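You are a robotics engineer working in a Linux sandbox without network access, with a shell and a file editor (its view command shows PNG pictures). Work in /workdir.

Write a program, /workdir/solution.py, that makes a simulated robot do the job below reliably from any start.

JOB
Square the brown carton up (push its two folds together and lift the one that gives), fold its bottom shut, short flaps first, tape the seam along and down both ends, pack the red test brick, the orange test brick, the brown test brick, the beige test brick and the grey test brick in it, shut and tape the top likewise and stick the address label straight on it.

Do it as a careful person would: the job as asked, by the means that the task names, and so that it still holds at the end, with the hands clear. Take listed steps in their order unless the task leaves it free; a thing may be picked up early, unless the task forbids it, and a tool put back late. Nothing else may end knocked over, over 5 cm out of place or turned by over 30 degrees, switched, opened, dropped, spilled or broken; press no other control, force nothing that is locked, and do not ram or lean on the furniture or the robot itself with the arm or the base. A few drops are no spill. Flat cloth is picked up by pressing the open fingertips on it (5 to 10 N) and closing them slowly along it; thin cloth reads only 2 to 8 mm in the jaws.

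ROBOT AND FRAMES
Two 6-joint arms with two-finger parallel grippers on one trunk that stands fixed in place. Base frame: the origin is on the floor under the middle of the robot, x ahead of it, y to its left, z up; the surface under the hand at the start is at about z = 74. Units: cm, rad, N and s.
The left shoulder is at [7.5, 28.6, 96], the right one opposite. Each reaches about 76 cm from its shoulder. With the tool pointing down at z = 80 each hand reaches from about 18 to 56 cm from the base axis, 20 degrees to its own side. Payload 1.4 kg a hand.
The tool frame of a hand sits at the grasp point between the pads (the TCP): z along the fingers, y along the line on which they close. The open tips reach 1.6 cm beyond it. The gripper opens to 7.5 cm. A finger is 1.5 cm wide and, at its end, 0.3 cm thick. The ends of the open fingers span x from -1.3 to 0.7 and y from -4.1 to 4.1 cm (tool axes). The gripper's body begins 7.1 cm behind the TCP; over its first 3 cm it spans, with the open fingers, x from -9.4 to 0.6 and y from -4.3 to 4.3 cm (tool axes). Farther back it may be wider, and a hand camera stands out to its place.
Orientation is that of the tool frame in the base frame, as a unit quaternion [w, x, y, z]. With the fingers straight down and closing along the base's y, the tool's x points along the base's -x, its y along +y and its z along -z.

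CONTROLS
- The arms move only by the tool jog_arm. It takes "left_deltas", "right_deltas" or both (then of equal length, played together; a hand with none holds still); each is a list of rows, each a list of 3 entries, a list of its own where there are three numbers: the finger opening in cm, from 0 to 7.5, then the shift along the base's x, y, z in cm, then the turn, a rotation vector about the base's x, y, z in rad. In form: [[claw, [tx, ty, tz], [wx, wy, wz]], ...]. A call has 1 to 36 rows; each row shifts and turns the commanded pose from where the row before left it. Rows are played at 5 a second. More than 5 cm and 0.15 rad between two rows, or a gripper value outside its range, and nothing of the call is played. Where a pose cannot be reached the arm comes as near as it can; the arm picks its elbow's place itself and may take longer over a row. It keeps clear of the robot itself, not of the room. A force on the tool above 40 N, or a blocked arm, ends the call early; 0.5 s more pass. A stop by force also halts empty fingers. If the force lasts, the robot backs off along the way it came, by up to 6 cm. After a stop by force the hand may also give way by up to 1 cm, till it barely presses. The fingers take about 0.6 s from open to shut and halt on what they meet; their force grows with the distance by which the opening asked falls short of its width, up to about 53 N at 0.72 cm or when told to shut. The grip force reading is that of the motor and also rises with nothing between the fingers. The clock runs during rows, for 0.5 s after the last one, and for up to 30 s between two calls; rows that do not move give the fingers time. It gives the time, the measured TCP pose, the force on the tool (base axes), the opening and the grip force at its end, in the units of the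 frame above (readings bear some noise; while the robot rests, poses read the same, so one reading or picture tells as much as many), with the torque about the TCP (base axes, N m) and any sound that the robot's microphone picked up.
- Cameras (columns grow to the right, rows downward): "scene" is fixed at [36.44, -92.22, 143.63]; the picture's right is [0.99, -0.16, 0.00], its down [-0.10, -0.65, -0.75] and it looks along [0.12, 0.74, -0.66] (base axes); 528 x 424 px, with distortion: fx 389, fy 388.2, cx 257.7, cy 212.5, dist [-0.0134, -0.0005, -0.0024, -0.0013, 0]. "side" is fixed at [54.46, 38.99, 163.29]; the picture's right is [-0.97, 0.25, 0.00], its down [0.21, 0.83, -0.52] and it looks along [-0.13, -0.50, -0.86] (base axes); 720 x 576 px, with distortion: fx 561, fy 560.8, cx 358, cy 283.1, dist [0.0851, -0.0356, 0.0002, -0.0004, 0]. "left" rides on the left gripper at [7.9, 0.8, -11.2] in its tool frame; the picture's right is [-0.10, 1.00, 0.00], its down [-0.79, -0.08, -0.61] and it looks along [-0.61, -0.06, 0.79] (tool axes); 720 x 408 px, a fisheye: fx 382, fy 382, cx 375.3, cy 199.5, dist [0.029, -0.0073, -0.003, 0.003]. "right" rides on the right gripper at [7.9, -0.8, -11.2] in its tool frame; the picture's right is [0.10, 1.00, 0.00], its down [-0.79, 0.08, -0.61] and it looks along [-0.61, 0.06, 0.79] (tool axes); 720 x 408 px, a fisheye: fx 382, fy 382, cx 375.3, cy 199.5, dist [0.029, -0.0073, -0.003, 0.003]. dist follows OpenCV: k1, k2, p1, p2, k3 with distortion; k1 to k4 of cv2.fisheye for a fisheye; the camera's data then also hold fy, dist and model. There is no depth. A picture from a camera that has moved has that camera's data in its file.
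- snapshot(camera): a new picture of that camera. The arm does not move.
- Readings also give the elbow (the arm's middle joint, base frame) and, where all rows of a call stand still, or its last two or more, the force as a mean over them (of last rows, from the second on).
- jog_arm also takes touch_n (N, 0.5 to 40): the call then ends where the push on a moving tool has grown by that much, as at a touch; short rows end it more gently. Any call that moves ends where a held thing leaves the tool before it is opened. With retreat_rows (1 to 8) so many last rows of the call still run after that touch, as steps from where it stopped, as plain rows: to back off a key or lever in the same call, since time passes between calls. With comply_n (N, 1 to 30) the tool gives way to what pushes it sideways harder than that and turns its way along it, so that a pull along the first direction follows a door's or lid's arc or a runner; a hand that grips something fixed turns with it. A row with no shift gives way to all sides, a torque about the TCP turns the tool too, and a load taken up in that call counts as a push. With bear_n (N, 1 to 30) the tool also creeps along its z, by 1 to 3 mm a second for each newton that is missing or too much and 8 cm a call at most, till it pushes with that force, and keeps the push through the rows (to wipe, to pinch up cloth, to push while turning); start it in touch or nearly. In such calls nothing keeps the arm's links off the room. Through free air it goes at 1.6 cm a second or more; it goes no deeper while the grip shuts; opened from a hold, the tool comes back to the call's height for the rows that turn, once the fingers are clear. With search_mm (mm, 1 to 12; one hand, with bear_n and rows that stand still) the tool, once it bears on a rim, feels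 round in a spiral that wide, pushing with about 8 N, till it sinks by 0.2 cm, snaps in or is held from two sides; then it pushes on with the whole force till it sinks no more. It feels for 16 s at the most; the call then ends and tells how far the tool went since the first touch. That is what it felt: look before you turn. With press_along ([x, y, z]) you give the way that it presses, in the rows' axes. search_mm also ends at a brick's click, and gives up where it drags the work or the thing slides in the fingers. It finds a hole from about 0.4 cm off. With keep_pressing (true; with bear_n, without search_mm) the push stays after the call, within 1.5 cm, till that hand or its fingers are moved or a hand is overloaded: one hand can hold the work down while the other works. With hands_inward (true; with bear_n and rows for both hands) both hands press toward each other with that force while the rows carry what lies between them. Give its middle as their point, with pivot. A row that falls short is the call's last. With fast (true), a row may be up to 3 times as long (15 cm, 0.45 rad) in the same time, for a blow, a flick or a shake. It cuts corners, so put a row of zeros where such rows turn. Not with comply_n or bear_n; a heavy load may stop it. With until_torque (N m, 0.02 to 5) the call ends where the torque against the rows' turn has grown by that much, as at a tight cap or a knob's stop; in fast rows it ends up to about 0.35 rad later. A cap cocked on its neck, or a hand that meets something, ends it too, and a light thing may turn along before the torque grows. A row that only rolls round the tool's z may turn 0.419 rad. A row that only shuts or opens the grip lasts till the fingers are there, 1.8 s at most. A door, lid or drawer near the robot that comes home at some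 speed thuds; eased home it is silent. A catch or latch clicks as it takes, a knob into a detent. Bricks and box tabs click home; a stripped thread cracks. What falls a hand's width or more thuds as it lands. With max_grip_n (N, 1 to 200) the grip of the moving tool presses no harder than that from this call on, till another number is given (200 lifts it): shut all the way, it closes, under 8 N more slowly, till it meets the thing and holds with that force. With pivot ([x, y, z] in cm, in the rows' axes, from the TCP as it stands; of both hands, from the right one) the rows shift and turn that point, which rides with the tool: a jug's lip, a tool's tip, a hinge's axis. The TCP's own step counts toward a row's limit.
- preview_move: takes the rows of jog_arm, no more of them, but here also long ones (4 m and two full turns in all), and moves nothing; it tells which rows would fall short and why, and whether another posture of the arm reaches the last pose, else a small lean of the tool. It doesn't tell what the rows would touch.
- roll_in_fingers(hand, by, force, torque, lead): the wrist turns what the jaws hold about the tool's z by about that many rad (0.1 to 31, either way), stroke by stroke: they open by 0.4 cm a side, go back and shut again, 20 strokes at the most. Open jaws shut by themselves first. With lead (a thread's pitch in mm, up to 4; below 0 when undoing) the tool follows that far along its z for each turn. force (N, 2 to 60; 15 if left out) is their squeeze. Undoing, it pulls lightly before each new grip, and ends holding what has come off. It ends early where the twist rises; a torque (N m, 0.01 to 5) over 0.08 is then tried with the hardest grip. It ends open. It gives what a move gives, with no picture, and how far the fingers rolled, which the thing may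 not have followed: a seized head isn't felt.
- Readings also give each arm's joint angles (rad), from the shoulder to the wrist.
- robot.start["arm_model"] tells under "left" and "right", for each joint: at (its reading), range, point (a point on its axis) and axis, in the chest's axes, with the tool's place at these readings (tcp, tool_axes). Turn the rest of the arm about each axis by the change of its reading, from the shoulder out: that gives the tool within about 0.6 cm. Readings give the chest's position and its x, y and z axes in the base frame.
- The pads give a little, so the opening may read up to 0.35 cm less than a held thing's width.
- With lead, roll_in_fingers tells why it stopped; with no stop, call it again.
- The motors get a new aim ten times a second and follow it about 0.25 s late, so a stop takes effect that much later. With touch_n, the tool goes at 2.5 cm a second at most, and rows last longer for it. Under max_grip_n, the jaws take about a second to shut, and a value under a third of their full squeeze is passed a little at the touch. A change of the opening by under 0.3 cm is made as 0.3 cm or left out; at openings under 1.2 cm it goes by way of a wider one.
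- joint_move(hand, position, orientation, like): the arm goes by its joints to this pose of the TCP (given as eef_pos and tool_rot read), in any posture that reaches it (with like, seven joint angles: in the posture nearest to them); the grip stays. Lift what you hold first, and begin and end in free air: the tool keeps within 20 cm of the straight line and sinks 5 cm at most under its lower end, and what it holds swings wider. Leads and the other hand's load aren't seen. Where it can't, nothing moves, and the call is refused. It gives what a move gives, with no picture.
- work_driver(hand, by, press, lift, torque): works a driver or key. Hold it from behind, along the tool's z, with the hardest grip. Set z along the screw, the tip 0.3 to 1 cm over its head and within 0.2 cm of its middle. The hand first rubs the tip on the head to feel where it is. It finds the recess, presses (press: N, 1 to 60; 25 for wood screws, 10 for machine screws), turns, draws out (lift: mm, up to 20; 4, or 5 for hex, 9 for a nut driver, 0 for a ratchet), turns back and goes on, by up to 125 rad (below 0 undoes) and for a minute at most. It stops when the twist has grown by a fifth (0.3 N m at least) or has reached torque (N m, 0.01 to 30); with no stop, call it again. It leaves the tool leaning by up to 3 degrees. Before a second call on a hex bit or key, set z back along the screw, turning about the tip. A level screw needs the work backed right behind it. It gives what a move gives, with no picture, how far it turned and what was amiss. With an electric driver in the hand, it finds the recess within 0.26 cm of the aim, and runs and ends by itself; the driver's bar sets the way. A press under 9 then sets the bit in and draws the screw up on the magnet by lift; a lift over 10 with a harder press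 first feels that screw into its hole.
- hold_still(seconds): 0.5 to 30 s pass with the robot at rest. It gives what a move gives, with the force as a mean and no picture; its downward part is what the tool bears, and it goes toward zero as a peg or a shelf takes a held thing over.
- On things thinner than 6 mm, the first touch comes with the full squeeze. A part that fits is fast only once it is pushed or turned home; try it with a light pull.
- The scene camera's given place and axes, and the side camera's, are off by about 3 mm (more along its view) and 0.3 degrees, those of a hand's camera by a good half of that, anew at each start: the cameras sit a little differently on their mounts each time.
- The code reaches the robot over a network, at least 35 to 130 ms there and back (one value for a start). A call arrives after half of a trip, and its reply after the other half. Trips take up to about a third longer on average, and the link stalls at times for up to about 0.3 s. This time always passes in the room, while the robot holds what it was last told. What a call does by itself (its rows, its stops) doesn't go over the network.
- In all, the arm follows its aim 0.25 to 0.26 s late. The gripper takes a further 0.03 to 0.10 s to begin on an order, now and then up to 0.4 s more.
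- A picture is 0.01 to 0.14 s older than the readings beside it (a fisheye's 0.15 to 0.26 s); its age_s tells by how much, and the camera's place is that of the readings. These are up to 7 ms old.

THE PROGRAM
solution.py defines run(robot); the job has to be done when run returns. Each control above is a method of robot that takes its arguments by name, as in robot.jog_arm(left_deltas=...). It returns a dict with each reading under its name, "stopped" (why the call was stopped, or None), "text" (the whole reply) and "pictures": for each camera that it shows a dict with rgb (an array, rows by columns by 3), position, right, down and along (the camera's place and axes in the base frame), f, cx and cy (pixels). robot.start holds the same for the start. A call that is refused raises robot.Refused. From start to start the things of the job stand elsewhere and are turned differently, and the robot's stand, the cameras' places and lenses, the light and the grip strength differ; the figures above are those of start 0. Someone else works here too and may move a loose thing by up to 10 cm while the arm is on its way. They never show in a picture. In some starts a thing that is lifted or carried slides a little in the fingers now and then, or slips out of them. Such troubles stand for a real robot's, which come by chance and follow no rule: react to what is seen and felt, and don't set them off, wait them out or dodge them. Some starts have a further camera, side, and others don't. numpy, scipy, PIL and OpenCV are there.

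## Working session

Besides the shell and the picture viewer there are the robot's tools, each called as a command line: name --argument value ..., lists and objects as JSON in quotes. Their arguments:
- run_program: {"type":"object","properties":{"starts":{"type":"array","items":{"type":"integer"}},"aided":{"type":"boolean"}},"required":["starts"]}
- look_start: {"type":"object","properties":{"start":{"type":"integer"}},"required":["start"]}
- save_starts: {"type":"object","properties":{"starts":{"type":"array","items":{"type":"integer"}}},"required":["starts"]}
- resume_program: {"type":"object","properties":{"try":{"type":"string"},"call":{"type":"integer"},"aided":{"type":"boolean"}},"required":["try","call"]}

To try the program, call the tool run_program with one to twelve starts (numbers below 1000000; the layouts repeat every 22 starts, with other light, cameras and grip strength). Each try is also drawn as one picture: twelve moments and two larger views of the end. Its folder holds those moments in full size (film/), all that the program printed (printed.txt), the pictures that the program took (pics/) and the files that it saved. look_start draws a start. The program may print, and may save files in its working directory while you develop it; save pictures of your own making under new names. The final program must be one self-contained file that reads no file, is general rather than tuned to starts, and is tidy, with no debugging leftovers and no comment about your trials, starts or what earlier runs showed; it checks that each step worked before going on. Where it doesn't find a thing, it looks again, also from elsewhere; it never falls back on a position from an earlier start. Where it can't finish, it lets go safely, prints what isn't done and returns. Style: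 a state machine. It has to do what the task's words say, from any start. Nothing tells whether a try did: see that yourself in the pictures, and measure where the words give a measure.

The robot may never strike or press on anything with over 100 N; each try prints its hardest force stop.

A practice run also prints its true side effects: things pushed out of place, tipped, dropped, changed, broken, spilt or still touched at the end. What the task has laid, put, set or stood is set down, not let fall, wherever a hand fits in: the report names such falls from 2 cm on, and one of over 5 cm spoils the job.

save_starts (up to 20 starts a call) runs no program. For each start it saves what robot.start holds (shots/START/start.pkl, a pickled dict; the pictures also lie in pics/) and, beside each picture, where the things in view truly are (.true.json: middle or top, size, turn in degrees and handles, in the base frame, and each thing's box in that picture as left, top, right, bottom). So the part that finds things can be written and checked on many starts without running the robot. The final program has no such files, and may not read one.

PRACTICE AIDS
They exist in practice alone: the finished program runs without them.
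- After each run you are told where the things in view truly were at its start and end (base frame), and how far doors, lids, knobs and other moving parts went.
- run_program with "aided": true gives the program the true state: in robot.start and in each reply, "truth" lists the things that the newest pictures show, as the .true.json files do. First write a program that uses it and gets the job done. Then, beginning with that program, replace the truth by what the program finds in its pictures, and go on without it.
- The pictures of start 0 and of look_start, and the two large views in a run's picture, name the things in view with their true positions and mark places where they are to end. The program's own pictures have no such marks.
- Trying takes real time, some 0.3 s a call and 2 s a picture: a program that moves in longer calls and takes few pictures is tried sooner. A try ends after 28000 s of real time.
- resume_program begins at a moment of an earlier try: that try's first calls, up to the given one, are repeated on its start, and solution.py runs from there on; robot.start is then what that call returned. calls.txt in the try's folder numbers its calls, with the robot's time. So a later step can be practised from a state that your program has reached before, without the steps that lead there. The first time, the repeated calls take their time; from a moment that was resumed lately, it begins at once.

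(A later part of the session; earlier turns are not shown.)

```bash
cd /workdir; cat src/z_job.py; cat src/i_tape.py; cat src/e_job.py
```

```text
class Job(Labelling):
    """The state machine. A state that works out leads to the one that it returns, or else to the next in NEXT."""

    NEXT = {"survey": "clear_gun", "clear_gun": "slide_carton", "slide_carton": "open_carton", "open_carton": "square",
            "square": "stand_up", "stand_up": "stage_gun", "stage_gun": "crease_flaps", "crease_flaps": "short_flaps",
            "short_flaps": "long_flaps", "long_flaps": "shut_flaps", "shut_flaps": "tape", "tape": "stow_gun",
            "stow_gun": "check_tape", "lay_over": "stand_upright", "stand_upright": "pack", "set_brick": "pack",
            "put_brick": "pack", "spread_flaps": "short_flaps", "fetch_label": "stick_label", "stick_label": "rub_label",
            "rub_label": "return_gun", "return_gun": "done"}
    MOST_FAILURES = 7

    def back_off(self):
        """Takes the load off the hands and draws empty ones back from whatever they are at."""
        rig = self.rig
        for hand in HANDS:
            pose = rig.pose(hand)
            if self.loads[hand] or (self.holding and hand == "left"):
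                continue
            if rig.aim[hand].gap(pose)[0] > 1.5 or clearance(self.balls(hand, pose), self.surroundings()) < 2:
                rig.move(**{hand: pose}, speed=2, claws={hand: max(rig.claw[hand], 2.5)})
                rig.move(**{hand: (pose * Pose(-4 * Z)).shifted(3 * Z)}, speed=1.5)

    def look_round(self, **views):
        """Pictures from all cameras, with the hands named a little farther from their poses at each new attempt.

        The hand whose pose is farther from the other arm goes first."""
        for hand in sorted(views, key=lambda h: -min(apart(self.balls(h, views[h]), self.balls(other(h), self.rig.aim[other(h)])), 10)):
            self.travel(hand, views[hand].shifted(vec(-2, 0, 1.5) * (self.tries % 4)), None if self.loads[hand] else OPEN)
        self.rig.wait(0.5)
        return self.eyes.shoot(*self.eyes.errors)

    def seek_gun(self):
        """Looks for the gun all over its side of the table, then goes back to the step that needed it."""
        found = self.find_gun(self.look_round(right=VIEWS[0][1].shifted(vec(3, -4, 2))), 180)
        if not found:
            raise Setback("the tape gun was not found")
        self.gun = found
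        return self.broken_off

    def seek_bricks(self):
        """Looks for the bricks that are not yet packed on the table, and for those that are not there in the carton."""
        shots = self.look_round(left=VIEWS[self.tries % 2][0], right=Pose((40, -22, 104), plumb(25, 10)))
        shots += self.look_round(left=VIEWS[2][0], right=VIEW_CARTON["right"])
        self.eyes.refind(self.carton, shots, 60)
        self.bricks = {}
        self.find_bricks(shots, STANCES)
        for colour in set(BRICK_COLOURS) - {*self.bricks, *self.packed}:
            fallen = Thing(partial(brick_shape, colour), (*self.carton.numbers[:2], 0))
            if not self.eyes.best([fallen], shots, 9, 90, 1.0, self.carton.parts()).sure(20, 0.4):
                raise Setback(f"the {colour} brick was not found")
            self.packed[colour] = self.packing_grips()[0][-1]
        return "pack"

    def seek_label(self):
        """Looks for the label on its feeder, and else on the carton."""
        shots = self.look_round(left=VIEW_CARTON["left"].shifted(12 * Y), right=VIEW_CARTON["right"])
        found = self.find_label(shots)
        if found:
            self.label = found
            return "fetch_label"
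        if self.eyes.best([Thing(stuck_label, self.carton.numbers[:3] + (0, 0, 90))], shots, 10, 30).sure(40):
            return "return_gun"
        raise Setback("the label was not found")

    def seek_carton(self):
        """Finds where the carton is and which way up, and picks the step that goes on from there."""
        was, here = self.broken_off, self.carton.numbers[:3]
        self.holding = False
        self.back_off()
        self.stow_gun()
        shots = self.look_round(**VIEW_CARTON)
        if was in ("slide_carton", "open_carton", "square", "stand_up"):
            guesses = {state: Thing(tube_shape, (*here, angle), (20,), hinges=[3])
                       for state, angle in (("slide_carton", 2), ("square", 40), ("stand_up", 85))}
            guesses.update({"stage_gun": standing(False, here, SPREAD)} if was == "stand_up" else {})
        elif was in ("lay_over", "stand_upright"):
            guesses = {"lay_over": standing(False, here, SHUT), "stand_upright": Thing(lying_shape, (*here, 90), (1,)),
                       "pack": standing(True, here, SPREAD)}
        else:
            guesses = {was: standing(self.upright, here, self.carton.numbers[4:])}
        found = [state for state, thing in guesses.items() if self.eyes.refind(thing, shots, 100, wide=15)]
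        if not found:
            raise Setback("the carton was not found")
        state = max(found, key=lambda state: guesses[state].matched ** 2 / guesses[state].seen)
        self.carton, self.upright = guesses[state], self.upright or state == "pack"
        if self.carton.shape is tube_shape:
            angle = self.carton.numbers[3]
            return "slide_carton" if angle < 8 else "square" if angle < 74 else "stand_up"
        return state

    def work(self, state="survey"):
        """Runs the states till the job is done or one of them has failed too often. Gives the last state."""
        while state != "done":
            step = state, self.seams, len(self.packed)
            self.tries = self.failures[step]
            if self.tries == self.MOST_FAILURES:
                break
            self.visits[state] += 1
            self.note("== %s t%.0f" % (state, self.rig.last["time"]), plain=True)
            print(f"{self.rig.last['time']:.0f} s: {state}")
            try:
                state = getattr(self, state)() or self.NEXT[state]
            except Setback as setback:
                print(f"  {state}: {setback}")
                self.failures[step] += 1
                if not state.startswith(("seek", "shift")):
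                    self.broken_off = setback.then or state
                state = setback.state or state
                with suppress(Setback):
                    self.back_off()
            if self.note("next", state=state): return state
        return state

    def leave(self):
        """Sets down what the hands still hold and takes them clear of everything."""
        self.holding = False
        with suppress(Setback):
            self.back_off()
        with suppress(Setback):
            self.stow_gun()
        for hand in HANDS:
            with suppress(Setback):
                if self.loads[hand] and self.rig.width(hand) > 2.8:
                    self.errand = self.errand[0], hand, self.bricks[self.errand[0]].numbers
                    self.set_brick()
                self.travel(hand, REST[hand], None if self.loads[hand] else OPEN)

    def report(self, state):
        steps = {"squaring the carton up": self.visits["stage_gun"], "shutting and taping the bottom": self.seams > 0,
                 **{f"packing the {colour} brick": colour in self.packed for colour in BRICK_COLOURS},
                 "shutting and taping the top": self.seams > 1, "sticking the label on": self.visits["return_gun"],
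                 "putting the tape gun back": state == "done" or self.gun_home is None}
        left = [step for step, done in steps.items() if not done]
        print(f"Gave up at {state}. Not done: {', '.join(left)}." if left else "The carton is packed, taped and labelled.")


def run(robot):
    job = Job(robot)
    state = job.work()
    if state != "survey":
        job.leave()
    job.report(state)


TAIL = 5.8  # how far the roller goes down each end wall
END = LENGTH / 2 + ROLLER
VIEW_END = Pose((46, -64, 99), heading(20, 35) @ turn(Z, -20))  # from here the right hand's camera sees the right end wall


def held_gun(hand, grip, numbers):
    """The gun in the hand, shifted and turned there by six numbers."""
    return [(hand * nudge(numbers) * grip.inv() * pose, part) for pose, part in GUN]


class Taping(Folding):
    """Taping the seam from the right end wall to the left one, while the left hand holds the carton."""

    def stage_gun(self):
        """Lays the gun where the grip for taping is within reach."""
        if self.reach(WORK, self.gun.numbers) < 4:
            room = blocks_of(self.carton.parts())
            self.move_gun(next((p for p in PARKING[:2] if clearance(body_points(gun_shape(p)), room) > 9), PARKING[1]))

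    def gun_at(self, along, height, slope):
        """The gun with its roller at a point over the seam; slope is the handle's, 90 when upright."""
        nose = -(turn(X, slope) @ Y)
        return self.box * Pose((0, along, height), np.column_stack([nose, np.cross(-X, nose), -X]))

    def roller(self, along, height, slope, force=(0, 0)):
        """The command with which the roller presses there, along the seam and upward."""
        gun, arm = self.gun_at(along, height, slope), ARMS["right"]
        return arm.lean(arm.lean(gun * self.gun_grip, self.box.R @ vec(0, *force), gun.p), GUN_WEIGHT * Z, gun(BALANCE))

    def roller_place(self):
        return (self.box.inv() * self.rig.pose("right") * self.gun_grip.inv()).p

    def roll(self, *steps, speed=0.5, **left):
        """Takes the roller through places, each with its slope and force."""
        stops = self.rig.stops
        ran = self.rig.move(right=[self.roller(*step) for step in steps], speed=speed, spin=3, rest=2, **left)
        self.note("roll %s -> %s rips %d" % (np.round(steps[-1][:3], 1), self.roller_place().round(1), self.rig.heard["rip"]), roller=True)
        if not ran or self.rig.stops > stops or not self.holds_gun():
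            raise Setback("the taping was stopped", "seek_carton")

    def give_way(self, side):
        """Takes the carton to have slid as far as the roller, which presses on an end wall, has got."""
        slid = self.roller_place()[1] - side * (END - 0.5)
        self.carton.numbers[:2] += slid * self.box.R[:2, 1]
        if abs(slid) > 3.5:
            raise Setback("the carton slid away under the roller", "seek_carton")

    def sight_gun(self, *place):
        """Holds the roller in free air at a place, and finds how the gun truly sits in the hand and where the carton is."""
        rig, before = self.rig, self.box
        rig.settle(right=self.gun_at(*place) * self.gun_grip)
        gun = Thing(partial(held_gun, rig.pose("right"), self.gun_grip), np.zeros(6), (0.8, 0.7, 0.5, 2, 4, 2))
        shots = self.eyes.shoot("scene", *HANDS)
        self.eyes.fit([gun], shots, (2.0, 1.5, 1.0, 0.6, 0.4), others=self.carton.parts())
        if not self.eyes.refind(self.carton, shots, 40, gun.parts(), unfold=False) or np.greater(before.gap(self.box), (3, 8)).any():
            raise Setback("the carton was not where it had been", "seek_carton")
        self.eyes.fit([gun, self.carton], shots, (0.5, 0.3), loose=3)
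        self.note("gun fit %s %d/%d" % (gun.numbers, gun.matched, gun.seen))
        if gun.sure(30):
            self.gun_grip = self.gun_grip * nudge(gun.numbers).inv()

    def fetch_gun(self):
        if not self.gun_grip:
            self.take_gun(WORK)
        self.travel("right", self.roller(-END - 5, 2, 95))
        self.check_gun()
        self.sight_gun(-END - 5, 2, 95)

    def tape_right_end(self):
        """Presses the tape's end on the wall, against the left hand's push, and rolls up to the edge. The tape is heard
        to come off the roll; if it is not, the roller goes down again and presses harder."""
        roll, heard = self.roll, self.rig.heard
        for force in (7, 9):
            roll((-END - 2, -TAIL, 107), speed=1.5)
            roll((-END, -TAIL, 107), (-END, -TAIL, 107, (2.5, 0)), (-END, -TAIL, 107, (force, 0)),
                 left=[self.bearing((0, -push, -11)) for push in (2.5, 3.5, force - 1)], speed=0.7)
            self.give_way(-1)
            roll((-END, -TAIL + 0.4, 107, (force, 0)), (-END, -2.5, 107, (force, 0.5)), speed=0.4)
            top = -0.6 + np.clip(-2.5 - self.roller_place()[2], 0, 1.2)
            roll((-END, top, 107, (force, 0.5)), speed=0.4)
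            roll((-END, top, 105, (0.5, 0)), left=self.bearing((0, -2, -11)), speed=1)
            if heard["rip"] >= 2:
                return

    def hold(self, back, height, push=0.0):
        """The left fingertips over the far flap, beside the gun's path; back takes them towards the corner."""
        return self.at("left", heading(-131, 12) @ turn(Z, -50), (5 + back / 5, 5.5 + back, height + 0.9), (0, 0, -push))

    def tape_first_third(self):
        """Tapes so much of the top that the flaps stay shut, and moves the left hand out of the gun's way."""
        rig, roll = self.rig, self.roll
        roll((-END - 0.3, 3.2, 98), (-11.1, 3.2, 88), (-11.1, 2.6, 86), speed=0.8)
        rig.settle(right=self.gun_at(-11.1, 2.6, 86) * self.gun_grip)
        roll((-11.1, 1.37, 86), (-11.1, 1.37, 86, (0, -3)))
        if self.roller_place()[2] < 0.4:
            raise Setback("the roller missed the top", "seek_carton")
        roll((-11.1, 1.37, 86, (0, -8)), (-2, 1.37, 78, (0.5, -8)), speed=0.6)
        back = 1.5 if ARMS["left"].margin(self.hold(1.5, 0)) > 15 else 3
        rig.move(left=[self.at_corner(0, 0), self.at_corner(1.5, 1.5), self.at_corner(2, 6)], claws={"left": CORNER + 0.8}, speed=1.5, rest=0)
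        rig.move(left=[self.hold(5, 5), self.hold(back, 2.5)], claws={"left": 0}, speed=1.5, rest=2)
        rig.settle(left=self.hold(back, 2.5))
        rig.move(left=self.hold(back, 0, 3), speed=0.8, rest=2)
        self.bear_down(self.hold(back, 0), 0, 0, -20)

    def tape_top(self):
        """Lifts the roller, sets it on the seam afresh and rolls on to the left edge."""
        self.roll((-2, 1.37, 78), (-2.5, 2.8, 78), speed=1)
        self.sight_gun(-2.5, 2.8, 78)
        self.roll((-3.5, 2.6, 78), (-3.5, 1.37, 78), (-3.5, 1.37, 78, (0, -8)), speed=0.8)
        self.roll((4, 1.37, 60, (0.5, -8)), (9, 1.37, 48, (0.4, -7)), (11.4, 1.37, 42, (0.3, -6)), speed=0.6)

    def tape_left_end(self):
        """Rolls down the left wall. Only the weight of the left hand holds the carton, so the push starts light."""
        roll, heard = self.roll, self.rig.heard
        roll((11.4, 1.8, 42), (END + 1.2, 1.6, 40), speed=0.8)
        self.sight_gun(END + 1.2, 1.6, 40)
        heard.clear()
        for force in (5.5, 7):
            roll((END + 0.7, -1.5, 40), speed=1)
            roll((END, -1.5, 40), (END, -1.5, 40, (-2.5, 0)), (END, -1.7, 40, (-force, -0.3)),
                 left=[self.bearing((0, push, -20)) for push in (0, 2, 5)])
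            self.give_way(1)
            roll((END, -TAIL, 40, (-force, -0.3)), speed=0.4)
            self.give_way(1)
            if heard["rip"] >= 2:
                return
            roll((END + 0.7, -TAIL, 40), left=self.bearing((0, 0, -20)), speed=1)

    def cut_tape(self):
        """Tilts the blade into the tape, lets the carton go and draws the gun away."""
        rig, roll = self.rig, self.roll
        for slope in (50, 58):
            if not rig.heard["snap"]:
                roll((END, -TAIL, slope, (-3, 0)), speed=1)
        roll((END + 0.7, -TAIL, 45), left=self.bearing((0, 0, -6)), speed=1)
        rig.move(left=[self.rest, self.rest.shifted(3 * Z)], speed=1)
        rig.move(left=[self.hold(6, 6), self.at("left", heading(-110, 20), (14, 26, 12)), Pose((44, 22, 100), heading(-70, 25))])
        self.holding = False
        roll((END + 1.5, -TAIL, 62), (END + 6, -TAIL + 1, 70), speed=0.8)
        roll((END + 6, 9, 65), speed=1.5)

    def draw_gun_back(self):
        """Takes the roller off the carton, so that it does not shove it once the left hand lets go."""
        (_, along, height), gun = self.roller_place(), self.rig.pose("right") * self.gun_grip.inv()
        out = self.box.R @ (4 * Z if height > 0.3 else 4 * np.sign(along) * Y)
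        self.rig.move(right=[self.with_gun(gun), self.with_gun(gun.shifted(out))], speed=1.5)

    def tape(self):
        if not self.holding:
            return "shut_flaps"
        self.fetch_gun()
        self.rig.heard.clear()
        try:
            self.tape_right_end()
            self.tape_first_third()
            self.tape_top()
            self.tape_left_end()
            self.cut_tape()
        except Setback:
            self.draw_gun_back()
            raise
        self.note("rips %s" % self.rig.heard)

    def stow_gun(self):
        """Lays the gun down again where it was taken from."""
        if self.gun_grip:
            self.lay_gun(self.gun.numbers)

    def tape_seen(self, shots, along, height, normal):
        """How much more orange the seam's line is at a place than the card on both sides of it, in the best picture of it."""
        points = self.box(np.array([[(v, along, height) for v in row] for row in ((-1.2, -0.4, 0.4, 1.2), (-6, -4.5, 4.5, 6))]))
        steps = []
        for shot in shots:
            pixels = shot.project(points)
            if unit(shot.pose.p - points[0, 1]) @ self.box.R @ normal > 0.2 and shot.sample(shot.free, pixels).min() > 0.99:
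                warmth = shot.sample(shot.features, pixels)[..., 1:].sum(-1)
                steps.append(np.median(warmth[0]) - np.median(warmth[1]))
        return max(steps, default=np.inf)

    def check_tape(self):
        """Looks whether the tape runs along the whole seam and down both ends."""
        self.carton.numbers[4:] = 90
        self.travel("right", VIEW_END, OPEN)
        self.rig.wait(0.5)
        shots = self.eyes.shoot("right")
        shots += self.inspect()
        self.eyes.fit([self.carton], shots)
        ends = [self.tape_seen(shots, side * LENGTH / 2, height, side * Y) for side in (-1, 1) for height in (-1.3, -2.3, -3.3)]
        top = [self.tape_seen(shots, along, BOARD / 2, Z) for along in np.linspace(-10.5, 10.5, 11)]
        self.note("tape seen %s %s" % (np.round(ends, 2), np.round(top, 2)))
        if min(ends + top) < 0.1 and self.tries < 2:
            raise Setback("the tape has not taken everywhere", "shut_flaps")
        self.seams += 1
        return "fetch_label" if self.upright else "lay_over"


def other(hand):
    return HANDS[hand == "left"]


def body_points(parts):
    """Spheres of no size along the edges of a thing's parts."""
    points = np.vstack([pose(prism.points[::2]) for pose, prism in parts])
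    return np.c_[points, np.zeros(len(points))]


VIEWS = (  # poses of the left and the right hand from which their cameras cover the table
    (Pose((33, 24, 100), heading(-5, 72)), Pose((33, -52, 100), heading(-15, 75))),
    (Pose((42, 28, 98), frame((0.2, -0.2, -1), Y)), Pose((44, -28, 98), frame((0.25, 0, -1), Y))),
    (Pose((42, 6, 98), frame((0.3, 0, -1), (-0.5, -1, 0))), Pose((38, -44, 97), heading(55, 62))),
    (Pose((40, 10, 97), heading(-72, 52)), Pose((28, -36, 97), heading(10, 52))),
)


REST = {"left": Pose((34, 20, 108), heading(-40, 40)), "right": Pose((28, -52, 108), heading(10, 40))}
ROOM = [Block(Pose((55, -20, TABLE - 5)), (66, 200, 10)), Block(Pose((83, 0, 90)), (20, 80, 40))]  # the table, the instruction card


class Bench:
    """What is known about the things on the table, and the ways of finding them."""

    def __init__(self, robot):
        self.robot, self.rig = robot, Rig(robot)
        self.eyes = Eyes(robot, self.rig)
        self.carton = self.gun = self.label = self.gun_grip = self.gun_home = self.work_place = None
        self.label_grip = self.label_along = self.brick_grip = self.errand = None
        self.bricks, self.packed = {}, {}  # the bricks on the table, and the rows of those in the carton
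        self.upright = self.holding = False  # whether the carton's top is up, and whether the left hand holds its flaps shut
        self.seams = 0
        self.visits, self.failures, self.tries, self.broken_off = Counter(), Counter(), 0, None
        self.loads = {hand: [] for hand in HANDS}  # the parts of what each hand holds, in its own frame

    def find_bricks(self, shots, stances=("flat",)):
        for colour in BRICK_COLOURS:
            if colour in self.bricks or colour in self.packed:
                continue
            spots, fits = self.eyes.spots(colour, shots, (22, 78, -25, 52), TABLE + 2.5, 4, 3), []
            for stance in stances:
                guesses = [Thing(partial(brick_shape, colour, stance=stance), (*spot, 0)) for spot in spots]
                found = self.eyes.best(guesses, shots, 3, 90, 0.75, self.carton.parts())
                if found and found.sure(20 * math.sqrt(len(shots))):
                    fits.append(found)
                    if found.sure(0, 0.88):
                        break
            if fits:
                self.bricks[colour] = max(fits, key=lambda fit: fit.matched ** 2 / fit.seen)

    def find_gun(self, shots, spin=60):
        spots = self.eyes.spots("plastic", shots, (28, 85, -92, -20), TABLE + 5.5, 5, 3)
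        found = self.eyes.best([Thing(gun_shape, (*spot, 15)) for spot in spots], shots, 2.25, spin, 0.75, self.carton.parts())
        return found if found and found.sure(40) else None

    def find_label(self, shots):
        spots = self.eyes.spots("white", shots, (46, 76, -15, 35), TABLE + LABEL_HEIGHT, 6, 4)
        found = self.eyes.best([Thing(label_shape, (*spot, 0)) for spot in spots], shots, 3, 50, 0.75)
        return found if found and found.sure(60, 0.7) else None

    def survey(self):
        """Looks at the table from several sides, finds everything and calibrates the arms on it."""
        rig, eyes = self.rig, self.eyes
        shots = [eyes.develop(name, picture) for name, picture in rig.last.get("pictures", {}).items() if name in eyes.errors]
        self.bricks = {}
        for left, right in VIEWS:
            lower = -2.0 * self.tries * Z
            rig.glide(left=left.shifted(lower), right=right.shifted(lower))
            rig.wait(0.5)
            shots += eyes.shoot("scene", *HANDS)
        fixed = [shot for shot in shots if shot.name not in HANDS]
        self.carton = eyes.best([Thing(flat_shape, (45, -17, 10))], fixed[-2:], 21, 32, 1.5)
        if not self.carton.sure(60):
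            raise Setback("the carton was not found")
        self.find_bricks(fixed[:4])
        self.gun = self.find_gun(fixed[-2:])
        if not eyes.calibrate([t for t in (self.carton, self.gun, *self.bricks.values()) if t], shots):
            raise Setback("the hands' cameras could not be matched with the table")
        self.bricks = {colour: thing for colour, thing in self.bricks.items() if thing.sure(150, 0.65)}
        self.find_bricks(shots)
        self.gun = self.gun if self.gun and self.gun.sure(150) else self.find_gun(shots)
        self.label = self.find_label(shots)
        if not self.gun or not self.label or len(self.bricks) < len(BRICK_COLOURS):
            raise Setback("not everything was found")

    def obstacles(self, *but):
        """Blocks for the bricks on the table, the label feeder and the label that sticks out of it."""
        feeder = on_table(self.label.numbers, FEEDER[2] / 2)
        bricks = blocks_of(thing.parts()[0] for colour, thing in self.bricks.items() if colour not in but)
        return [*bricks, Block(feeder * Pose(2.6 * X), FEEDER), Block(feeder, (11.4, 7.6, LABEL_HEIGHT))]

    def surroundings(self):
        """Blocks for all that a hand has to keep clear of."""
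        gun = [] if self.gun_grip else blocks_of(self.gun.parts()[:2] + self.gun.parts()[3:])
        carried = {prism.colour for parts in self.loads.values() for _, prism in parts}
        return ROOM + self.obstacles(*carried) + gun + blocks_of(self.carton.parts())

    def balls(self, hand, pose, claw=None):
        """Spheres that fill an arm and what it holds."""
        balls = arm_balls(hand, pose, self.rig.claw[hand] if claw is None else claw)
        if self.loads[hand]:
            balls = np.vstack([balls, body_points([(pose * place, prism) for place, prism in self.loads[hand]])])
        return balls

    def route(self, hand, goal, claw):
        """The plainest way to a pose that keeps a hand clear of the things and of the other arm."""
        rig, blocks, start = self.rig, self.surroundings(), self.rig.aim[hand]
        others = self.balls(other(hand), rig.aim[other(hand)])

        @lru_cache(maxsize=None)
        def room(a, b):
            poses = ARMS[hand].swing(a, b)
            sweep = [self.balls(hand, pose, claw) for pose in poses]
            from_other_arm = min(apart(balls, others) for balls in sweep[::-2])
            return min(clearance(np.vstack(sweep), blocks), from_other_arm - 2, 0.8 * ease(hand, *poses[::-2]) + 1)

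        leaving, arriving = ([[], *([end.shifted(rise * Z)] for rise in (6, 13, 20)), [(end * Pose(-7 * Z)).shifted(4 * Z)]] for end in (start, goal))
        routes = [a + via + b + [goal] for via in ([], [REST[hand]]) for a in leaving for b in arriving]
        enough, best = min(3.2 if self.loads[hand] else 2.5, room(goal, goal) - 0.2), (-np.inf, None)
        for route in sorted(routes, key=len):
            gap = min(room(a, b) for a, b in zip([start] + route, route))
            if gap > best[0] + 0.2:
                best = (gap, route)
            if gap >= enough:
                break
        self.note("travel %s %.1f via %d" % (hand, best[0], len(best[1]) - 1), quiet=best[0] >= 1.5)
        if best[0] < min(0, room(start, start), room(goal, goal)) - 2 - self.tries:
            raise Setback(f"the {hand} arm has no clear way", "seek_carton" if self.visits["slide_carton"] else None)
        return best[1]

    def travel(self, hand, goal, claw=None):
        """Takes a hand to a pose; where the arm falls short on the way, it goes on from there by a new route."""
        rig = self.rig
        claw = rig.claw[hand] if claw is None else claw
        for _ in range(3):
            if rig.glide(claws={hand: claw}, **{hand: self.route(hand, goal, claw)}):
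                return
            if NOMINAL[hand].margin(rig.reading(hand)) < 0.3:
                rig.unwind(hand)
            elif not rig.last["stopped"]:
                rig.catch_up(hand, rig.pose(hand))
            if rig.aim[hand].gap(ARMS[hand].nearest(goal))[0] < 2:
                return
            if rig.last["stopped"]:
                break
        raise Setback(f"the {hand} arm did not get through")

    def look(self, thing, *cameras, count=40, **options):
        """Fits a thing to new pictures from the cameras named, and if they don't show it, from all cameras."""
        shots = self.eyes.shoot(*cameras)
        if self.eyes.refind(thing, shots, count, **options):
            return True
        shots += self.eyes.shoot(*(name for name in self.eyes.errors if name not in cameras))
        return self.eyes.refind(thing, shots, count, **options)

    def approach(self, hand, thing, hover, claw, cameras=None, **options):
        """Takes a hand to its pose by a thing, hover(), and follows the thing if it is seen to lie elsewhere."""
        for _ in range(4):
            pose = hover()
            self.travel(hand, pose, claw)
            self.rig.settle(**{hand: pose})
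            if not self.look(thing, *(cameras or [hand]), **options):
                return False
            distance, angle = pose.gap(hover())
            if distance < 1.5 and angle < 8:
                return True
        return False
```

```bash
cd /workdir; cat runs/084_start319/printed.txt; echo; cat runs/084_start324/printed.txt; echo; cat runs/084_start313/printed.txt; echo; cat src/b_rig.py
```

```text
0 s: survey
28 s: clear_gun
80 s: slide_carton
80 s: open_carton
121 s: square
161 s: stand_up
197 s: stage_gun
197 s: crease_flaps
232 s: short_flaps
297 s: long_flaps
334 s: shut_flaps
368 s: tape
  tape: the taping was stopped
428 s: seek_carton
462 s: tape
462 s: shut_flaps
499 s: tape
  tape: the taping was stopped
563 s: seek_carton
596 s: tape
596 s: shut_flaps
634 s: tape
758 s: stow_gun
778 s: check_tape
798 s: lay_over
827 s: stand_upright
861 s: pack
884 s: put_brick
902 s: pack
916 s: set_brick
927 s: pack
  pack: the brick is not in the hand
948 s: seek_bricks
971 s: pack
1004 s: put_brick
1023 s: pack
1039 s: set_brick
1049 s: pack
1071 s: put_brick
1100 s: pack
1117 s: set_brick
1129 s: pack
1148 s: put_brick
1174 s: pack
1197 s: set_brick
1213 s: pack
1237 s: put_brick
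1265 s: pack
1265 s: spread_flaps
1288 s: short_flaps
1353 s: long_flaps
1416 s: shut_flaps
1452 s: tape
1569 s: stow_gun
1589 s: check_tape
1609 s: fetch_label
1629 s: stick_label
1670 s: rub_label
1708 s: return_gun
The carton is packed, taped and labelled.

0 s: survey
26 s: clear_gun
74 s: slide_carton
91 s: open_carton
133 s: square
172 s: stand_up
205 s: stage_gun
232 s: crease_flaps
268 s: short_flaps
335 s: long_flaps
  long_flaps: the near flap does not give
358 s: seek_carton
370 s: short_flaps
  short_flaps: the carton has strayed from the work place
386 s: shift_carton
386 s: crease_flaps
  crease_flaps: the short flap is not in the fingers
415 s: seek_carton
424 s: crease_flaps
  crease_flaps: the short flap is not in the fingers
442 s: seek_carton
450 s: crease_flaps
  crease_flaps: the short flap is not in the fingers
469 s: seek_carton
478 s: crease_flaps
  crease_flaps: the short flap is not in the fingers
495 s: seek_carton
503 s: crease_flaps
  crease_flaps: the short flap is not in the fingers
522 s: seek_carton
530 s: crease_flaps
  crease_flaps: the short flap is not in the fingers
546 s: seek_carton
554 s: crease_flaps
  crease_flaps: the short flap is not in the fingers
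574 s: seek_carton
Gave up at crease_flaps. Not done: shutting and taping the bottom, packing the red brick, packing the orange brick, packing the brown brick, packing the beige brick, packing the grey brick, shutting and taping the top, sticking the label on, putting the tape gun back.

0 s: survey
27 s: clear_gun
74 s: slide_carton
  slide_carton: the carton did not slide to its place
92 s: slide_carton
107 s: open_carton
147 s: square
184 s: stand_up
  stand_up: the right arm did not get through
195 s: stand_up
  stand_up: the flap is not in the fingers
206 s: stand_up
  stand_up: the flap is not in the fingers
220 s: stand_up
  stand_up: the flap is not in the fingers
233 s: stand_up
  stand_up: the flap is not in the fingers
247 s: stand_up
  stand_up: the flap is not in the fingers
262 s: stand_up
  stand_up: the flap is not in the fingers
Gave up at stand_up. Not done: squaring the carton up, shutting and taping the bottom, packing the red brick, packing the orange brick, packing the brown brick, packing the beige brick, packing the grey brick, shutting and taping the top, sticking the label on, putting the tape gun back.



class Setback(Exception):
    """A step did not work out; the state named, or else the same one, is to be tried next.

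    A state that only looks or tidies up leads back to the one that failed, or to the one named as then."""

    def __init__(self, reason, state=None, then=None):
        super().__init__(reason)
        self.state, self.then = state, then


class Rig:
    """Both arms: keeps track of the poses aimed at and plays paths as rows, with the joints' friction made up for."""

    FRICTION = vec(0.27, 0.9, 0.35, 0.57, 0.47, 0.42)  # degrees by which each joint trails its command
    SAG = vec(0, 0.15, -0.8, 0, 0, 0)

    def __init__(self, robot):
        self.robot = robot
        self.last = robot.start
        self.aim = {h: self.pose(h) for h in HANDS}
        self.sent = {h: self.reading(h) for h in HANDS}
        self.drag = {h: np.zeros(6) for h in HANDS}
        self.claw = {h: OPEN for h in HANDS}
        self.heard, self.stops = Counter(), 0

    def reading(self, hand):
        w, x, y, z = self.last[hand + "_tool_rot"]
        return Pose(self.last[hand + "_eef_pos"], Rotation.from_quat([x, y, z, w]).as_matrix())

    def joints(self, hand):
        return np.degrees(np.delete(self.last[hand + "_joint angles"], 2))

    def pose(self, hand):
        return ARMS[hand].chain(self.joints(hand) + ARMS[hand].offsets)[0]

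    def calibrate(self, hand, error):
        arm = ARMS[hand]
        motors = arm.solve(self.aim[hand])[0] - arm.offsets
        arm.calibrate(error)
        self.aim[hand] = arm.chain(motors + arm.offsets)[0]

    def width(self, hand):
        return self.last[hand + "_grip_width"]

    def commands(self, hand, poses):
        """What to command for these poses: each joint leads by its friction, in the way that it goes."""
        arm, out = ARMS[hand], []
        low, high = (arm.LIMITS + arm.RESERVE / 2).T
        before = arm.solve(self.aim[hand])[0]
        for pose in poses:
            q = arm.solve(pose)[0]
            self.drag[hand] = np.clip(self.drag[hand] + np.clip(3 * (q - before), -0.7, 0.7), -1, 1)
            motors = q - arm.offsets + self.drag[hand] * self.FRICTION + self.SAG
            out.append(NOMINAL[hand].chain(np.clip(motors, low, high))[0])
            before = q
        return out

    def even(self, paths):
        """The same paths, of one length and with every step that is too long for a row split up."""
        out, before = {h: [] for h in paths}, dict(self.aim)
        for k in range(max(map(len, paths.values()))):
            step = {h: path[min(k, len(path) - 1)] for h, path in paths.items()}
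            gaps = [before[h].gap(pose) for h, (pose, _) in step.items()]
            n = max(1, *(math.ceil(max(d / 3.6, a / 6.5)) for d, a in gaps))
            for h, (pose, claw) in step.items():
                out[h] += [(before[h].towards(pose, (i + 1) / n), claw) for i in range(n)]
                before[h] = pose
        return out

    def jog(self, paths):
        """One call with these rows. Gives the number of rows that were played."""
        sent = {h: self.commands(h, [pose for pose, _ in path]) for h, path in paths.items()}
        rows = {h + "_deltas": [[float(claw), (b.p - a.p).tolist(), rotvec(b.R @ a.R.T).tolist()]
                                for a, b, (_, claw) in zip([self.sent[h]] + sent[h], sent[h], path)] for h, path in paths.items()}
        try:
            self.last = self.robot.jog_arm(**rows)
        except self.robot.Refused as refusal:
            raise Setback(f"a move was refused: {refusal}") from refusal
        self.heard.update(re.findall(r"\w+", self.last.get("heard") or ""))
        ended = re.search(r"(?:out of reach.*?|stopped in )row (\d+)", self.last["text"])
        played = min(int(ended[1]) if ended else np.inf, *map(len, paths.values()))
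        for hand, path in paths.items():
            (self.aim[hand], self.claw[hand]), self.sent[hand] = path[played - 1], sent[hand][played - 1]
        return played

    def play(self, paths):
        """Plays, for each hand named, a list of (pose, opening), one a row. Tells whether all rows ran.

        It goes on after a row that falls just short, and, a little wider, after open fingers have lost touch with something.
        Any stop takes the push off both hands; that of a hand which was not at fault is built up again."""
        paths, ran = self.even({h: [(ARMS[h].nearest(pose), claw) for pose, claw in path] for h, path in paths.items()}), True
        for _ in range(12):
            count, idle = max(map(len, paths.values())), {h: self.reading(h) for h in HANDS if h not in paths}
            played = self.jog({h: path[:math.ceil(count / math.ceil(count / 36))] for h, path in paths.items()})
            text, paths = self.last["text"], {h: path[played:] for h, path in paths.items()}
            short = re.search(r"\(row \d+: (.*?); short by ([\d.]+) cm", text)
            if self.last["stopped"]:
                parted = [h for h in HANDS if f"({h} hand): the held thing left" in text and self.claw[h] > 0]
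                going = [h for h in HANDS if parted or (ran and h not in paths and f"({h} hand)" not in text)]
                paths, ran = {h: [(self.aim[h], self.claw[h]), *paths.get(h, [])] for h in going}, ran and bool(parted)
                for h in parted:
                    paths[h] = [(pose, max(claw, min(self.claw[h] + 0.35, OPEN)) if claw else 0) for pose, claw in paths[h]]
                self.aim, self.sent = {h: self.pose(h) for h in HANDS}, {h: idle.get(h) or self.reading(h) for h in HANDS}
                self.stops += 1
                if not paths:
                    return False
                paths = self.even(paths)
            elif "out of reach" in text and (not short or "meet" in short[1] or float(short[2]) > 1):
                return False
            elif played == count:
                return ran
        return False

    def move(self, speed=3.0, spin=6.0, rest=1, claws=None, **goals):
        """Takes the hands named through their poses in straight lines, in step with each other."""
        goals = {h: [g] if isinstance(g, Pose) else list(g) for h, g in goals.items()}
        claws = {**self.claw, **(claws or {})}
        paths = {h: [] for h in goals}
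        here = dict(self.aim)
        for k in range(max(len(g) for g in goals.values())):
            there = {h: g[min(k, len(g) - 1)] for h, g in goals.items()}
            gaps = [here[h].gap(there[h]) for h in goals]
            n = max(1, *(math.ceil(max(d / speed, a / spin) - 1e-6) for d, a in gaps))
            for h in goals:
                paths[h] += [(here[h].towards(there[h], (i + 1) / n), claws[h]) for i in range(n)]
            here = there
        return self.play({h: path + [path[-1]] * rest for h, path in paths.items()})

    def grip(self, hand, claw, rows=3):
        return self.play({hand: [(self.aim[hand], claw)] * rows})

    def wait(self, seconds):
        self.last = self.robot.hold_still(seconds=seconds)

    def glide(self, claws=None, **goals):
        """Takes the hands named through their poses with every joint turning evenly."""
        claws, paths = {**self.claw, **(claws or {})}, {}
        for hand, goal in goals.items():
            stops = [self.aim[hand], *([goal] if isinstance(goal, Pose) else goal)]
            poses = [pose for a, b in zip(stops, stops[1:]) for pose in ARMS[hand].swing(a, b)]
            paths[hand] = [(pose, claws[hand]) for pose in poses + poses[-1:]]
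        return self.play(paths)

    def catch_up(self, hand, aim):
        """In free air, takes the standing command to be the one for this aim."""
        self.aim[hand] = aim
        self.sent[hand] = self.commands(hand, [aim])[0]

    def unwind(self, hand):
        """Lifts an arm a little, by its joints, and turns those that have been pushed to their ends back into range."""
        joints = np.clip(self.joints(hand) - (0, 4, 0, 0, 0, 0), *(Arm.LIMITS + (8, -8)).T)
        goal = NOMINAL[hand].chain(joints)[0]
        with suppress(self.robot.Refused):
            self.last = self.robot.joint_move(hand=hand, position=goal.p.tolist(), like=np.insert(np.radians(joints), 2, 0).tolist(),
                                              orientation=np.roll(Rotation.from_matrix(goal.R).as_quat(), 1).tolist())
        self.aim[hand], self.sent[hand] = self.pose(hand), self.reading(hand)

    def settle(self, within=0.35, **expected):
        """In free air, corrects the command till the tools are read where they are expected."""
        expected = {hand: ARMS[hand].nearest(pose) for hand, pose in expected.items()}
        for _ in range(2):
            goals = {}
            for hand, pose in expected.items():
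                distance, angle = self.pose(hand).gap(pose)
                if distance > within or angle > 2:
                    goals[hand] = self.aim[hand]
                    self.catch_up(hand, self.pose(hand) * pose.inv() * self.aim[hand])
            if not goals:
                break
            self.move(**goals, speed=1.5)
```

```bash
cd /workdir; grep -n "" runs/084_start319/calls.txt | awk '{ if ($0 ~ /4[0-3][0-9]\.[0-9]/ ) print }' | cut -c1-260 | head -50; head -3 runs/084_start319/calls.txt | cut -c1-300; cat src/f_gun.py
```

```text
170:170 402.4 s jog_arm
171:171 405.7 s jog_arm
172:172 408.1 s jog_arm
173:173 410.8 s jog_arm
174:174 414.8 s jog_arm
175:175 417.4 s jog_arm
176:176 420.3 s jog_arm
177:177 425.5 s jog_arm
178:178 428.0 s jog_arm
179:179 429.6 s jog_arm
180:180 431.4 s jog_arm
181:181 436.8 s jog_arm
595:595 1402.0 s jog_arm
596:596 1407.1 s jog_arm
597:597 1409.5 s jog_arm
598:598 1410.9 s jog_arm
599:599 1413.0 s jog_arm
600:600 1415.6 s jog_arm
601:601 1422.8 s jog_arm
602:602 1427.4 s jog_arm
603:603 1428.4 s jog_arm
604:604 1429.5 s jog_arm
605:605 1429.6 s snapshot
606:606 1429.7 s snapshot
607:607 1429.9 s snapshot
608:608 1435.6 s jog_arm
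609:609 1436.8 s jog_arm
610:610 1436.9 s snapshot
611:611 1437.0 s snapshot
1 5.3 s jog_arm
2 6.4 s hold_still
3 6.5 s snapshot


GUN_WEIGHT = 5.0
WORK = Pose((-19.3, 3.2, -0.4), frame(turn(Y, -15) @ -Z, X))  # the grip for taping, with the camera towards the roller
CARRY = [Pose((-20.3, 3.2, -0.4), frame(turn(Y, -tilt) @ -Z, -X)) for tilt in (20, 30, 42)]  # grips for moving the gun
PARKING = ((43, -60, 30), (41, -66, 20), (48, -72, 0), (48, -78, -10))  # the first two suit both kinds of grip


class Gun(Bench):
    """Picking the tape gun up and laying it down, always with the right hand."""

    def with_gun(self, gun):
        """The command under which the hand carries the gun at a pose."""
        return ARMS["right"].lean(gun * self.gun_grip, GUN_WEIGHT * Z, gun(BALANCE))

    def holds_gun(self):
        return 1.6 < self.rig.width("right") < 3.4 and self.rig.claw["right"] == 0

    def reach(self, grip, *places):
        """The least margin of the arm's joints for a grip on the gun lying at these places."""
        return ARMS["right"].margin(*((gun_lying(*place) * grip).shifted(rise * Z) for place in places for rise in (0, 7)))

    def take_gun(self, grip, rise=3.0):
        rig = self.rig

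        def hold():
            return gun_lying(*self.gun.numbers) * grip

        if not self.approach("right", self.gun, lambda: hold().shifted(7 * Z), 6):
            raise Setback("the tape gun was not where it had been", "seek_gun")
        if self.gun_home is None:
            self.gun_home = self.gun.numbers.copy()
        rig.move(right=[hold().shifted(3.5 * Z), hold()], speed=1.5, rest=2)
        rig.grip("right", 0)
        self.gun_grip, lying = grip, gun_lying(*self.gun.numbers)
        self.loads["right"] = [(grip.inv() * pose, prism) for pose, prism in GUN]
        if self.holds_gun():
            rig.move(right=[self.with_gun(lying), self.with_gun(lying.shifted(rise * Z))], speed=1)
        self.check_gun()

    def check_gun(self):
        if not self.holds_gun():
            self.rig.grip("right", 6)
            self.gun_grip, self.loads["right"] = None, []
            self.rig.move(right=self.rig.aim["right"].shifted(8 * Z))
            raise Setback("the tape gun is not in the hand", "seek_gun")

    def lay_gun(self, place):
        rig, lying = self.rig, gun_lying(*place)
        self.travel("right", self.with_gun(lying.shifted(3 * Z)))
        self.check_gun()
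        rig.settle(right=lying.shifted(3 * Z) * self.gun_grip)
        rig.move(right=[self.with_gun(lying.shifted(0.3 * Z)), lying * self.gun_grip], speed=0.7, rest=2)
        rig.grip("right", 6)
        self.gun_grip, self.loads["right"] = None, []
        rig.move(right=rig.aim["right"].shifted(7 * Z), speed=2, rest=2)
        self.gun.numbers = vec(*place)
        if not self.look(self.gun, "right"):
            raise Setback("the tape gun is not where it was laid", "seek_gun")

    def move_gun(self, place):
        if not self.gun_grip:
            self.take_gun(max(CARRY, key=lambda grip: min(self.reach(grip, self.gun.numbers, place), 20)))
        self.lay_gun(place)

    def return_gun(self):
        """Lays the gun back where it lay at first, or just beside that place if the carton now stands too near."""
        blocks = blocks_of(self.carton.parts())

        def merit(place):
            hands = [arm_balls("right", gun_lying(*place) * grip, 6) for grip in CARRY]
            room = clearance(np.vstack([body_points(gun_shape(place)), *hands]), blocks)
            return min(room, 1.5) - np.linalg.norm((place - self.gun_home) * (0.4, 0.4, 0.07))

        place = max((self.gun_home + (x, y, yaw) for x in (0, -1.5, 1.5) for y in (0, -1.5, -3) for yaw in (0, 8, 16)), key=merit)
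        self.note("gun home %s %.1f" % (place - self.gun_home, merit(place)))
        self.move_gun(place)
        if np.greater(on_table(self.gun.numbers).gap(on_table(self.gun_home)), (3.6 + 0.2 * self.tries, 22)).any():
            raise Setback("the tape gun is not back at its place")
```

```bash
cd /workdir; sed -n 150,185p runs/084_start319/calls.txt | cut -c1-260; ls runs/084_start319/; grep -h "roll \[" runs/08[0-3]*/log.txt 2>/dev/null | grep -- "-2\. *1.4 *78" | head -40; tail -30 runs/084_start319/calls.txt | head -3
```

```text
150 357.7 s jog_arm
151 359.8 s jog_arm
152 362.2 s jog_arm
153 367.9 s jog_arm
154 368.0 s snapshot
155 368.1 s snapshot
156 368.3 s snapshot
157 376.8 s jog_arm
158 376.9 s snapshot
159 379.2 s jog_arm
160 380.6 s jog_arm
161 382.8 s jog_arm
162 388.5 s jog_arm
163 393.5 s jog_arm
164 394.5 s jog_arm
165 395.5 s jog_arm
166 395.6 s snapshot
167 395.7 s snapshot
168 395.9 s snapshot
169 398.8 s jog_arm
170 402.4 s jog_arm
171 405.7 s jog_arm
172 408.1 s jog_arm
173 410.8 s jog_arm
174 414.8 s jog_arm
175 417.4 s jog_arm
176 420.3 s jog_arm
177 425.5 s jog_arm
178 428.0 s jog_arm
179 429.6 s jog_arm
180 431.4 s jog_arm
181 436.8 s jog_arm
182 441.8 s jog_arm
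183 442.8 s jog_arm
184 445.6 s jog_arm
185 447.2 s jog_arm
calls.txt
film
film.png
pics
printed.txt
solution.py
   #254 roll [-2.   1.4 78. ] -> [-0.1 -2.1  1.3] rips 6 true [ 0.2 -2.7  1.5] h 76 axis [0.01 0.01] F [ 2. -5.  6.] box [-0.1 -0.2] -0 left [-0.4 10.6 -1.7]
   #587 roll [-2.   1.4 78. ] -> [-0.1 -2.   1.1] rips 7 true [-0.2 -2.5  1.3] h 77 axis [0.01 0.01] F [ 2. -5.  3.] box [ 0.3 -0.5] -0 left [-1.  10.6 -1.9]
   #245 roll [-2.   1.4 78. ] -> [ 0.1 -2.2  1.2] rips 6 true [ 0.7 -2.6  1.5] h 75 axis [ 0.01 -0.01] F [ 0. -4.  6.] box [-0.6 -0.7] 0 left [-0.1 11.1 -1.2]
   #555 roll [-2.   1.4 78. ] -> [-0.1 -1.9  1.1] rips 7 true [-0.1 -2.6  1.3] h 76 axis [0.02 0.01] F [ 2. -4.  4.] box [-0.4 -0.6] 0 left [ 0.  11.  -1.6]
   #238 roll [-2.   1.4 78. ] -> [-0.1 -2.2  1.2] rips 5 true [-0.2 -2.9  1.6] h 75 axis [ 0.01 -0.  ] F [ 2. -4.  6.] box [-0.   0.1] 0 left [-0.5 10.2 -1.9]
   #542 roll [-2.   1.4 78. ] -> [ 0. -2.  1.] rips 7 true [-0.3 -2.5  1.3] h 77 axis [ 0.03 -0.01] F [ 2. -5.  5.] box [0.5 0.1] 1 left [-1.  10.4 -2. ]
   #214 roll [-2.   1.4 78. ] -> [-0.2 -1.9  1.1] rips 5 true [-0.4 -2.7  1.5] h 75 axis [0.   0.01] F [ 1. -4.  6.] box [-0.2 -0.4] 0 left [-0.1 10.7 -1. ]
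   #529 roll [-2.   1.4 78. ] -> [-0.2 -1.9  1.1] rips 7 true [-0.3 -2.8  1.4] h 75 axis [0.04 0.01] F [ 4. -5.  5.] box [-0.3 -0.6] 1 left [-0.  10.8 -1.4]
   #204 roll [-2.   1.4 78. ] -> [ 0.1 -2.2  1.3] rips 5 true [ 0.3 -2.6  1.5] h 76 axis [ 0.01 -0.01] F [ 1. -4.  6.] box [-0.5 -0.5] -0 left [-0.1 10.8 -1.4]
   #525 roll [-2.   1.4 78. ] -> [-0.  -2.   1.2] rips 7 true [ 0.1 -2.9  1.4] h 75 axis [0.01 0.  ] F [ 2. -4.  5.] box [-0.1 -0.6] 1 left [-0.4 10.8 -1.7]
   #181 roll [-2.   1.4 78. ] -> [-0.2 -1.9  1. ] rips 5 true [ 0.6 -2.6  1.5] h 76 axis [0.02 0.  ] F [ 2. -4.  7.] box [-0.7 -0. ] 1 left [ 0.5 10.7 -1.7]
   #522 roll [-2.   1.4 78. ] -> [-0.4 -1.9  1. ] rips 7 true [-0.1 -2.6  1.4] h 76 axis [0.02 0.02] F [ 3. -5.  4.] box [-0.4 -0.4] 0 left [ 0.6 10.9 -2. ]
   #195 roll [-2.   1.4 78. ] -> [ 0.1 -2.2  1.2] rips 6 true [ 0.  -3.   1.6] h 75 axis [ 0.02 -0.  ] F [ 1. -4.  4.] box [0.  0.2] 1 left [ 0.3 10.3 -1.5]
   #642 roll [-2.   1.4 78. ] -> [-0.1 -1.7  1.1] rips 7 true [ 0.  -2.4  1.4] h 76 axis [0.03 0.01] F [ 3. -5.  5.] box [ 0.1 -0.1] 1 left [-0.3 10.7 -1.7]
   #265 roll [-2.   1.4 78. ] -> [ 0.  -2.3  1.4] rips 5 true [ 0.4 -3.   1.5] h 75 axis [ 0.01 -0.02] F [ 2. -5.  7.] box [ 0.2 -0.4] 0 left [-0.8 10.7 -1.5]
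   #592 roll [-2.   1.4 78. ] -> [ 0.  -2.   1.2] rips 7 true [ 0.1 -2.7  1.4] h 76 axis [ 0. -0.] F [ 3. -5.  5.] box [ 0.5 -0.7] -0 left [-1.3 10.8 -1.7]
   #208 roll [-2.   1.4 78. ] -> [ 0.2 -2.2  1.4] rips 5 true [ 0.2 -3.   1.5] h 75 axis [ 0.03 -0.01] F [ 2. -4.  6.] box [ 0.9 -0.6] 1 left [-1.2 10.8 -1.7]
   #545 roll [-2.   1.4 78. ] -> [ 0.1 -2.1  1.1] rips 7 true [-0.1 -2.6  1.4] h 75 axis [0. 0.] F [ 2. -4.  5.] box [ 1.  -0.8] -1 left [-1.5 10.9 -1.8]
   #221 roll [-2.   1.4 78. ] -> [-0.1 -2.   1. ] rips 5 true [ 0.2 -2.5  1.5] h 77 axis [0.02 0.01] F [ 1. -4.  4.] box [-0.3 -0.5] -0 left [-0.3 10.8 -1.6]
   #546 roll [-2.   1.4 78. ] -> [ 0.  -1.5  0.7] rips 7 true [-0.1 -2.1  1.3] h 77 axis [0.01 0.02] F [ 1. -3.  3.] box [ 0.1 -0.8] -0 left [-0.9 10.9 -1.8]
   #270 roll [-2.   1.4 78. ] -> [ 0.1 -2.1  1.2] rips 6 true [ 0.4 -2.7  1.5] h 75 axis [ 0.02 -0.01] F [ 1. -4.  6.] box [-1.  -0.9] 1 left [ 0.7 11.4 -0.8]
   #601 roll [-2.   1.4 78. ] -> [-0.2 -2.1  1.1] rips 7 true [ 0.  -2.9  1.4] h 75 axis [0.02 0.  ] F [ 2. -4.  5.] box [-1.  -0.9] 0 left [ 0.3 11.3 -1.1]
719 1678.6 s jog_arm
720 1681.8 s jog_arm
721 1686.2 s jog_arm
```

```bash
cd /workdir; ls runs | tail -40; grep -il "taping was stopped" runs/*/log.txt runs/*/printed.txt 2>/dev/null | tail -20
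```

```text
074_start234
074_start238
075_start247
075_start248
075_start253
075_start256
076_start11
076_start4
076_start5
076_start9
077_start264
077_start265
077_start272
077_start280
078_start4
079_start4
080_start266
080_start276
080_start279
080_start284
081_start267
081_start271
081_start273
081_start274
082_start281
082_start283
082_start287
082_start302
083_start264
083_start266
083_start280
083_start302
084_start312
084_start313
084_start319
084_start324
085_start313
085_start324
085_start335
085_start346
runs/064_start113/log.txt
runs/067_start154/log.txt
runs/070_start154/log.txt
runs/072_start189/log.txt
runs/073_start203/log.txt
runs/073_start209/log.txt
runs/073_start216/log.txt
runs/074_start231/log.txt
runs/074_start234/log.txt
runs/074_start238/log.txt
runs/075_start248/log.txt
runs/075_start256/log.txt
runs/077_start280/log.txt
runs/081_start273/log.txt
runs/081_start274/log.txt
runs/084_start319/printed.txt
```

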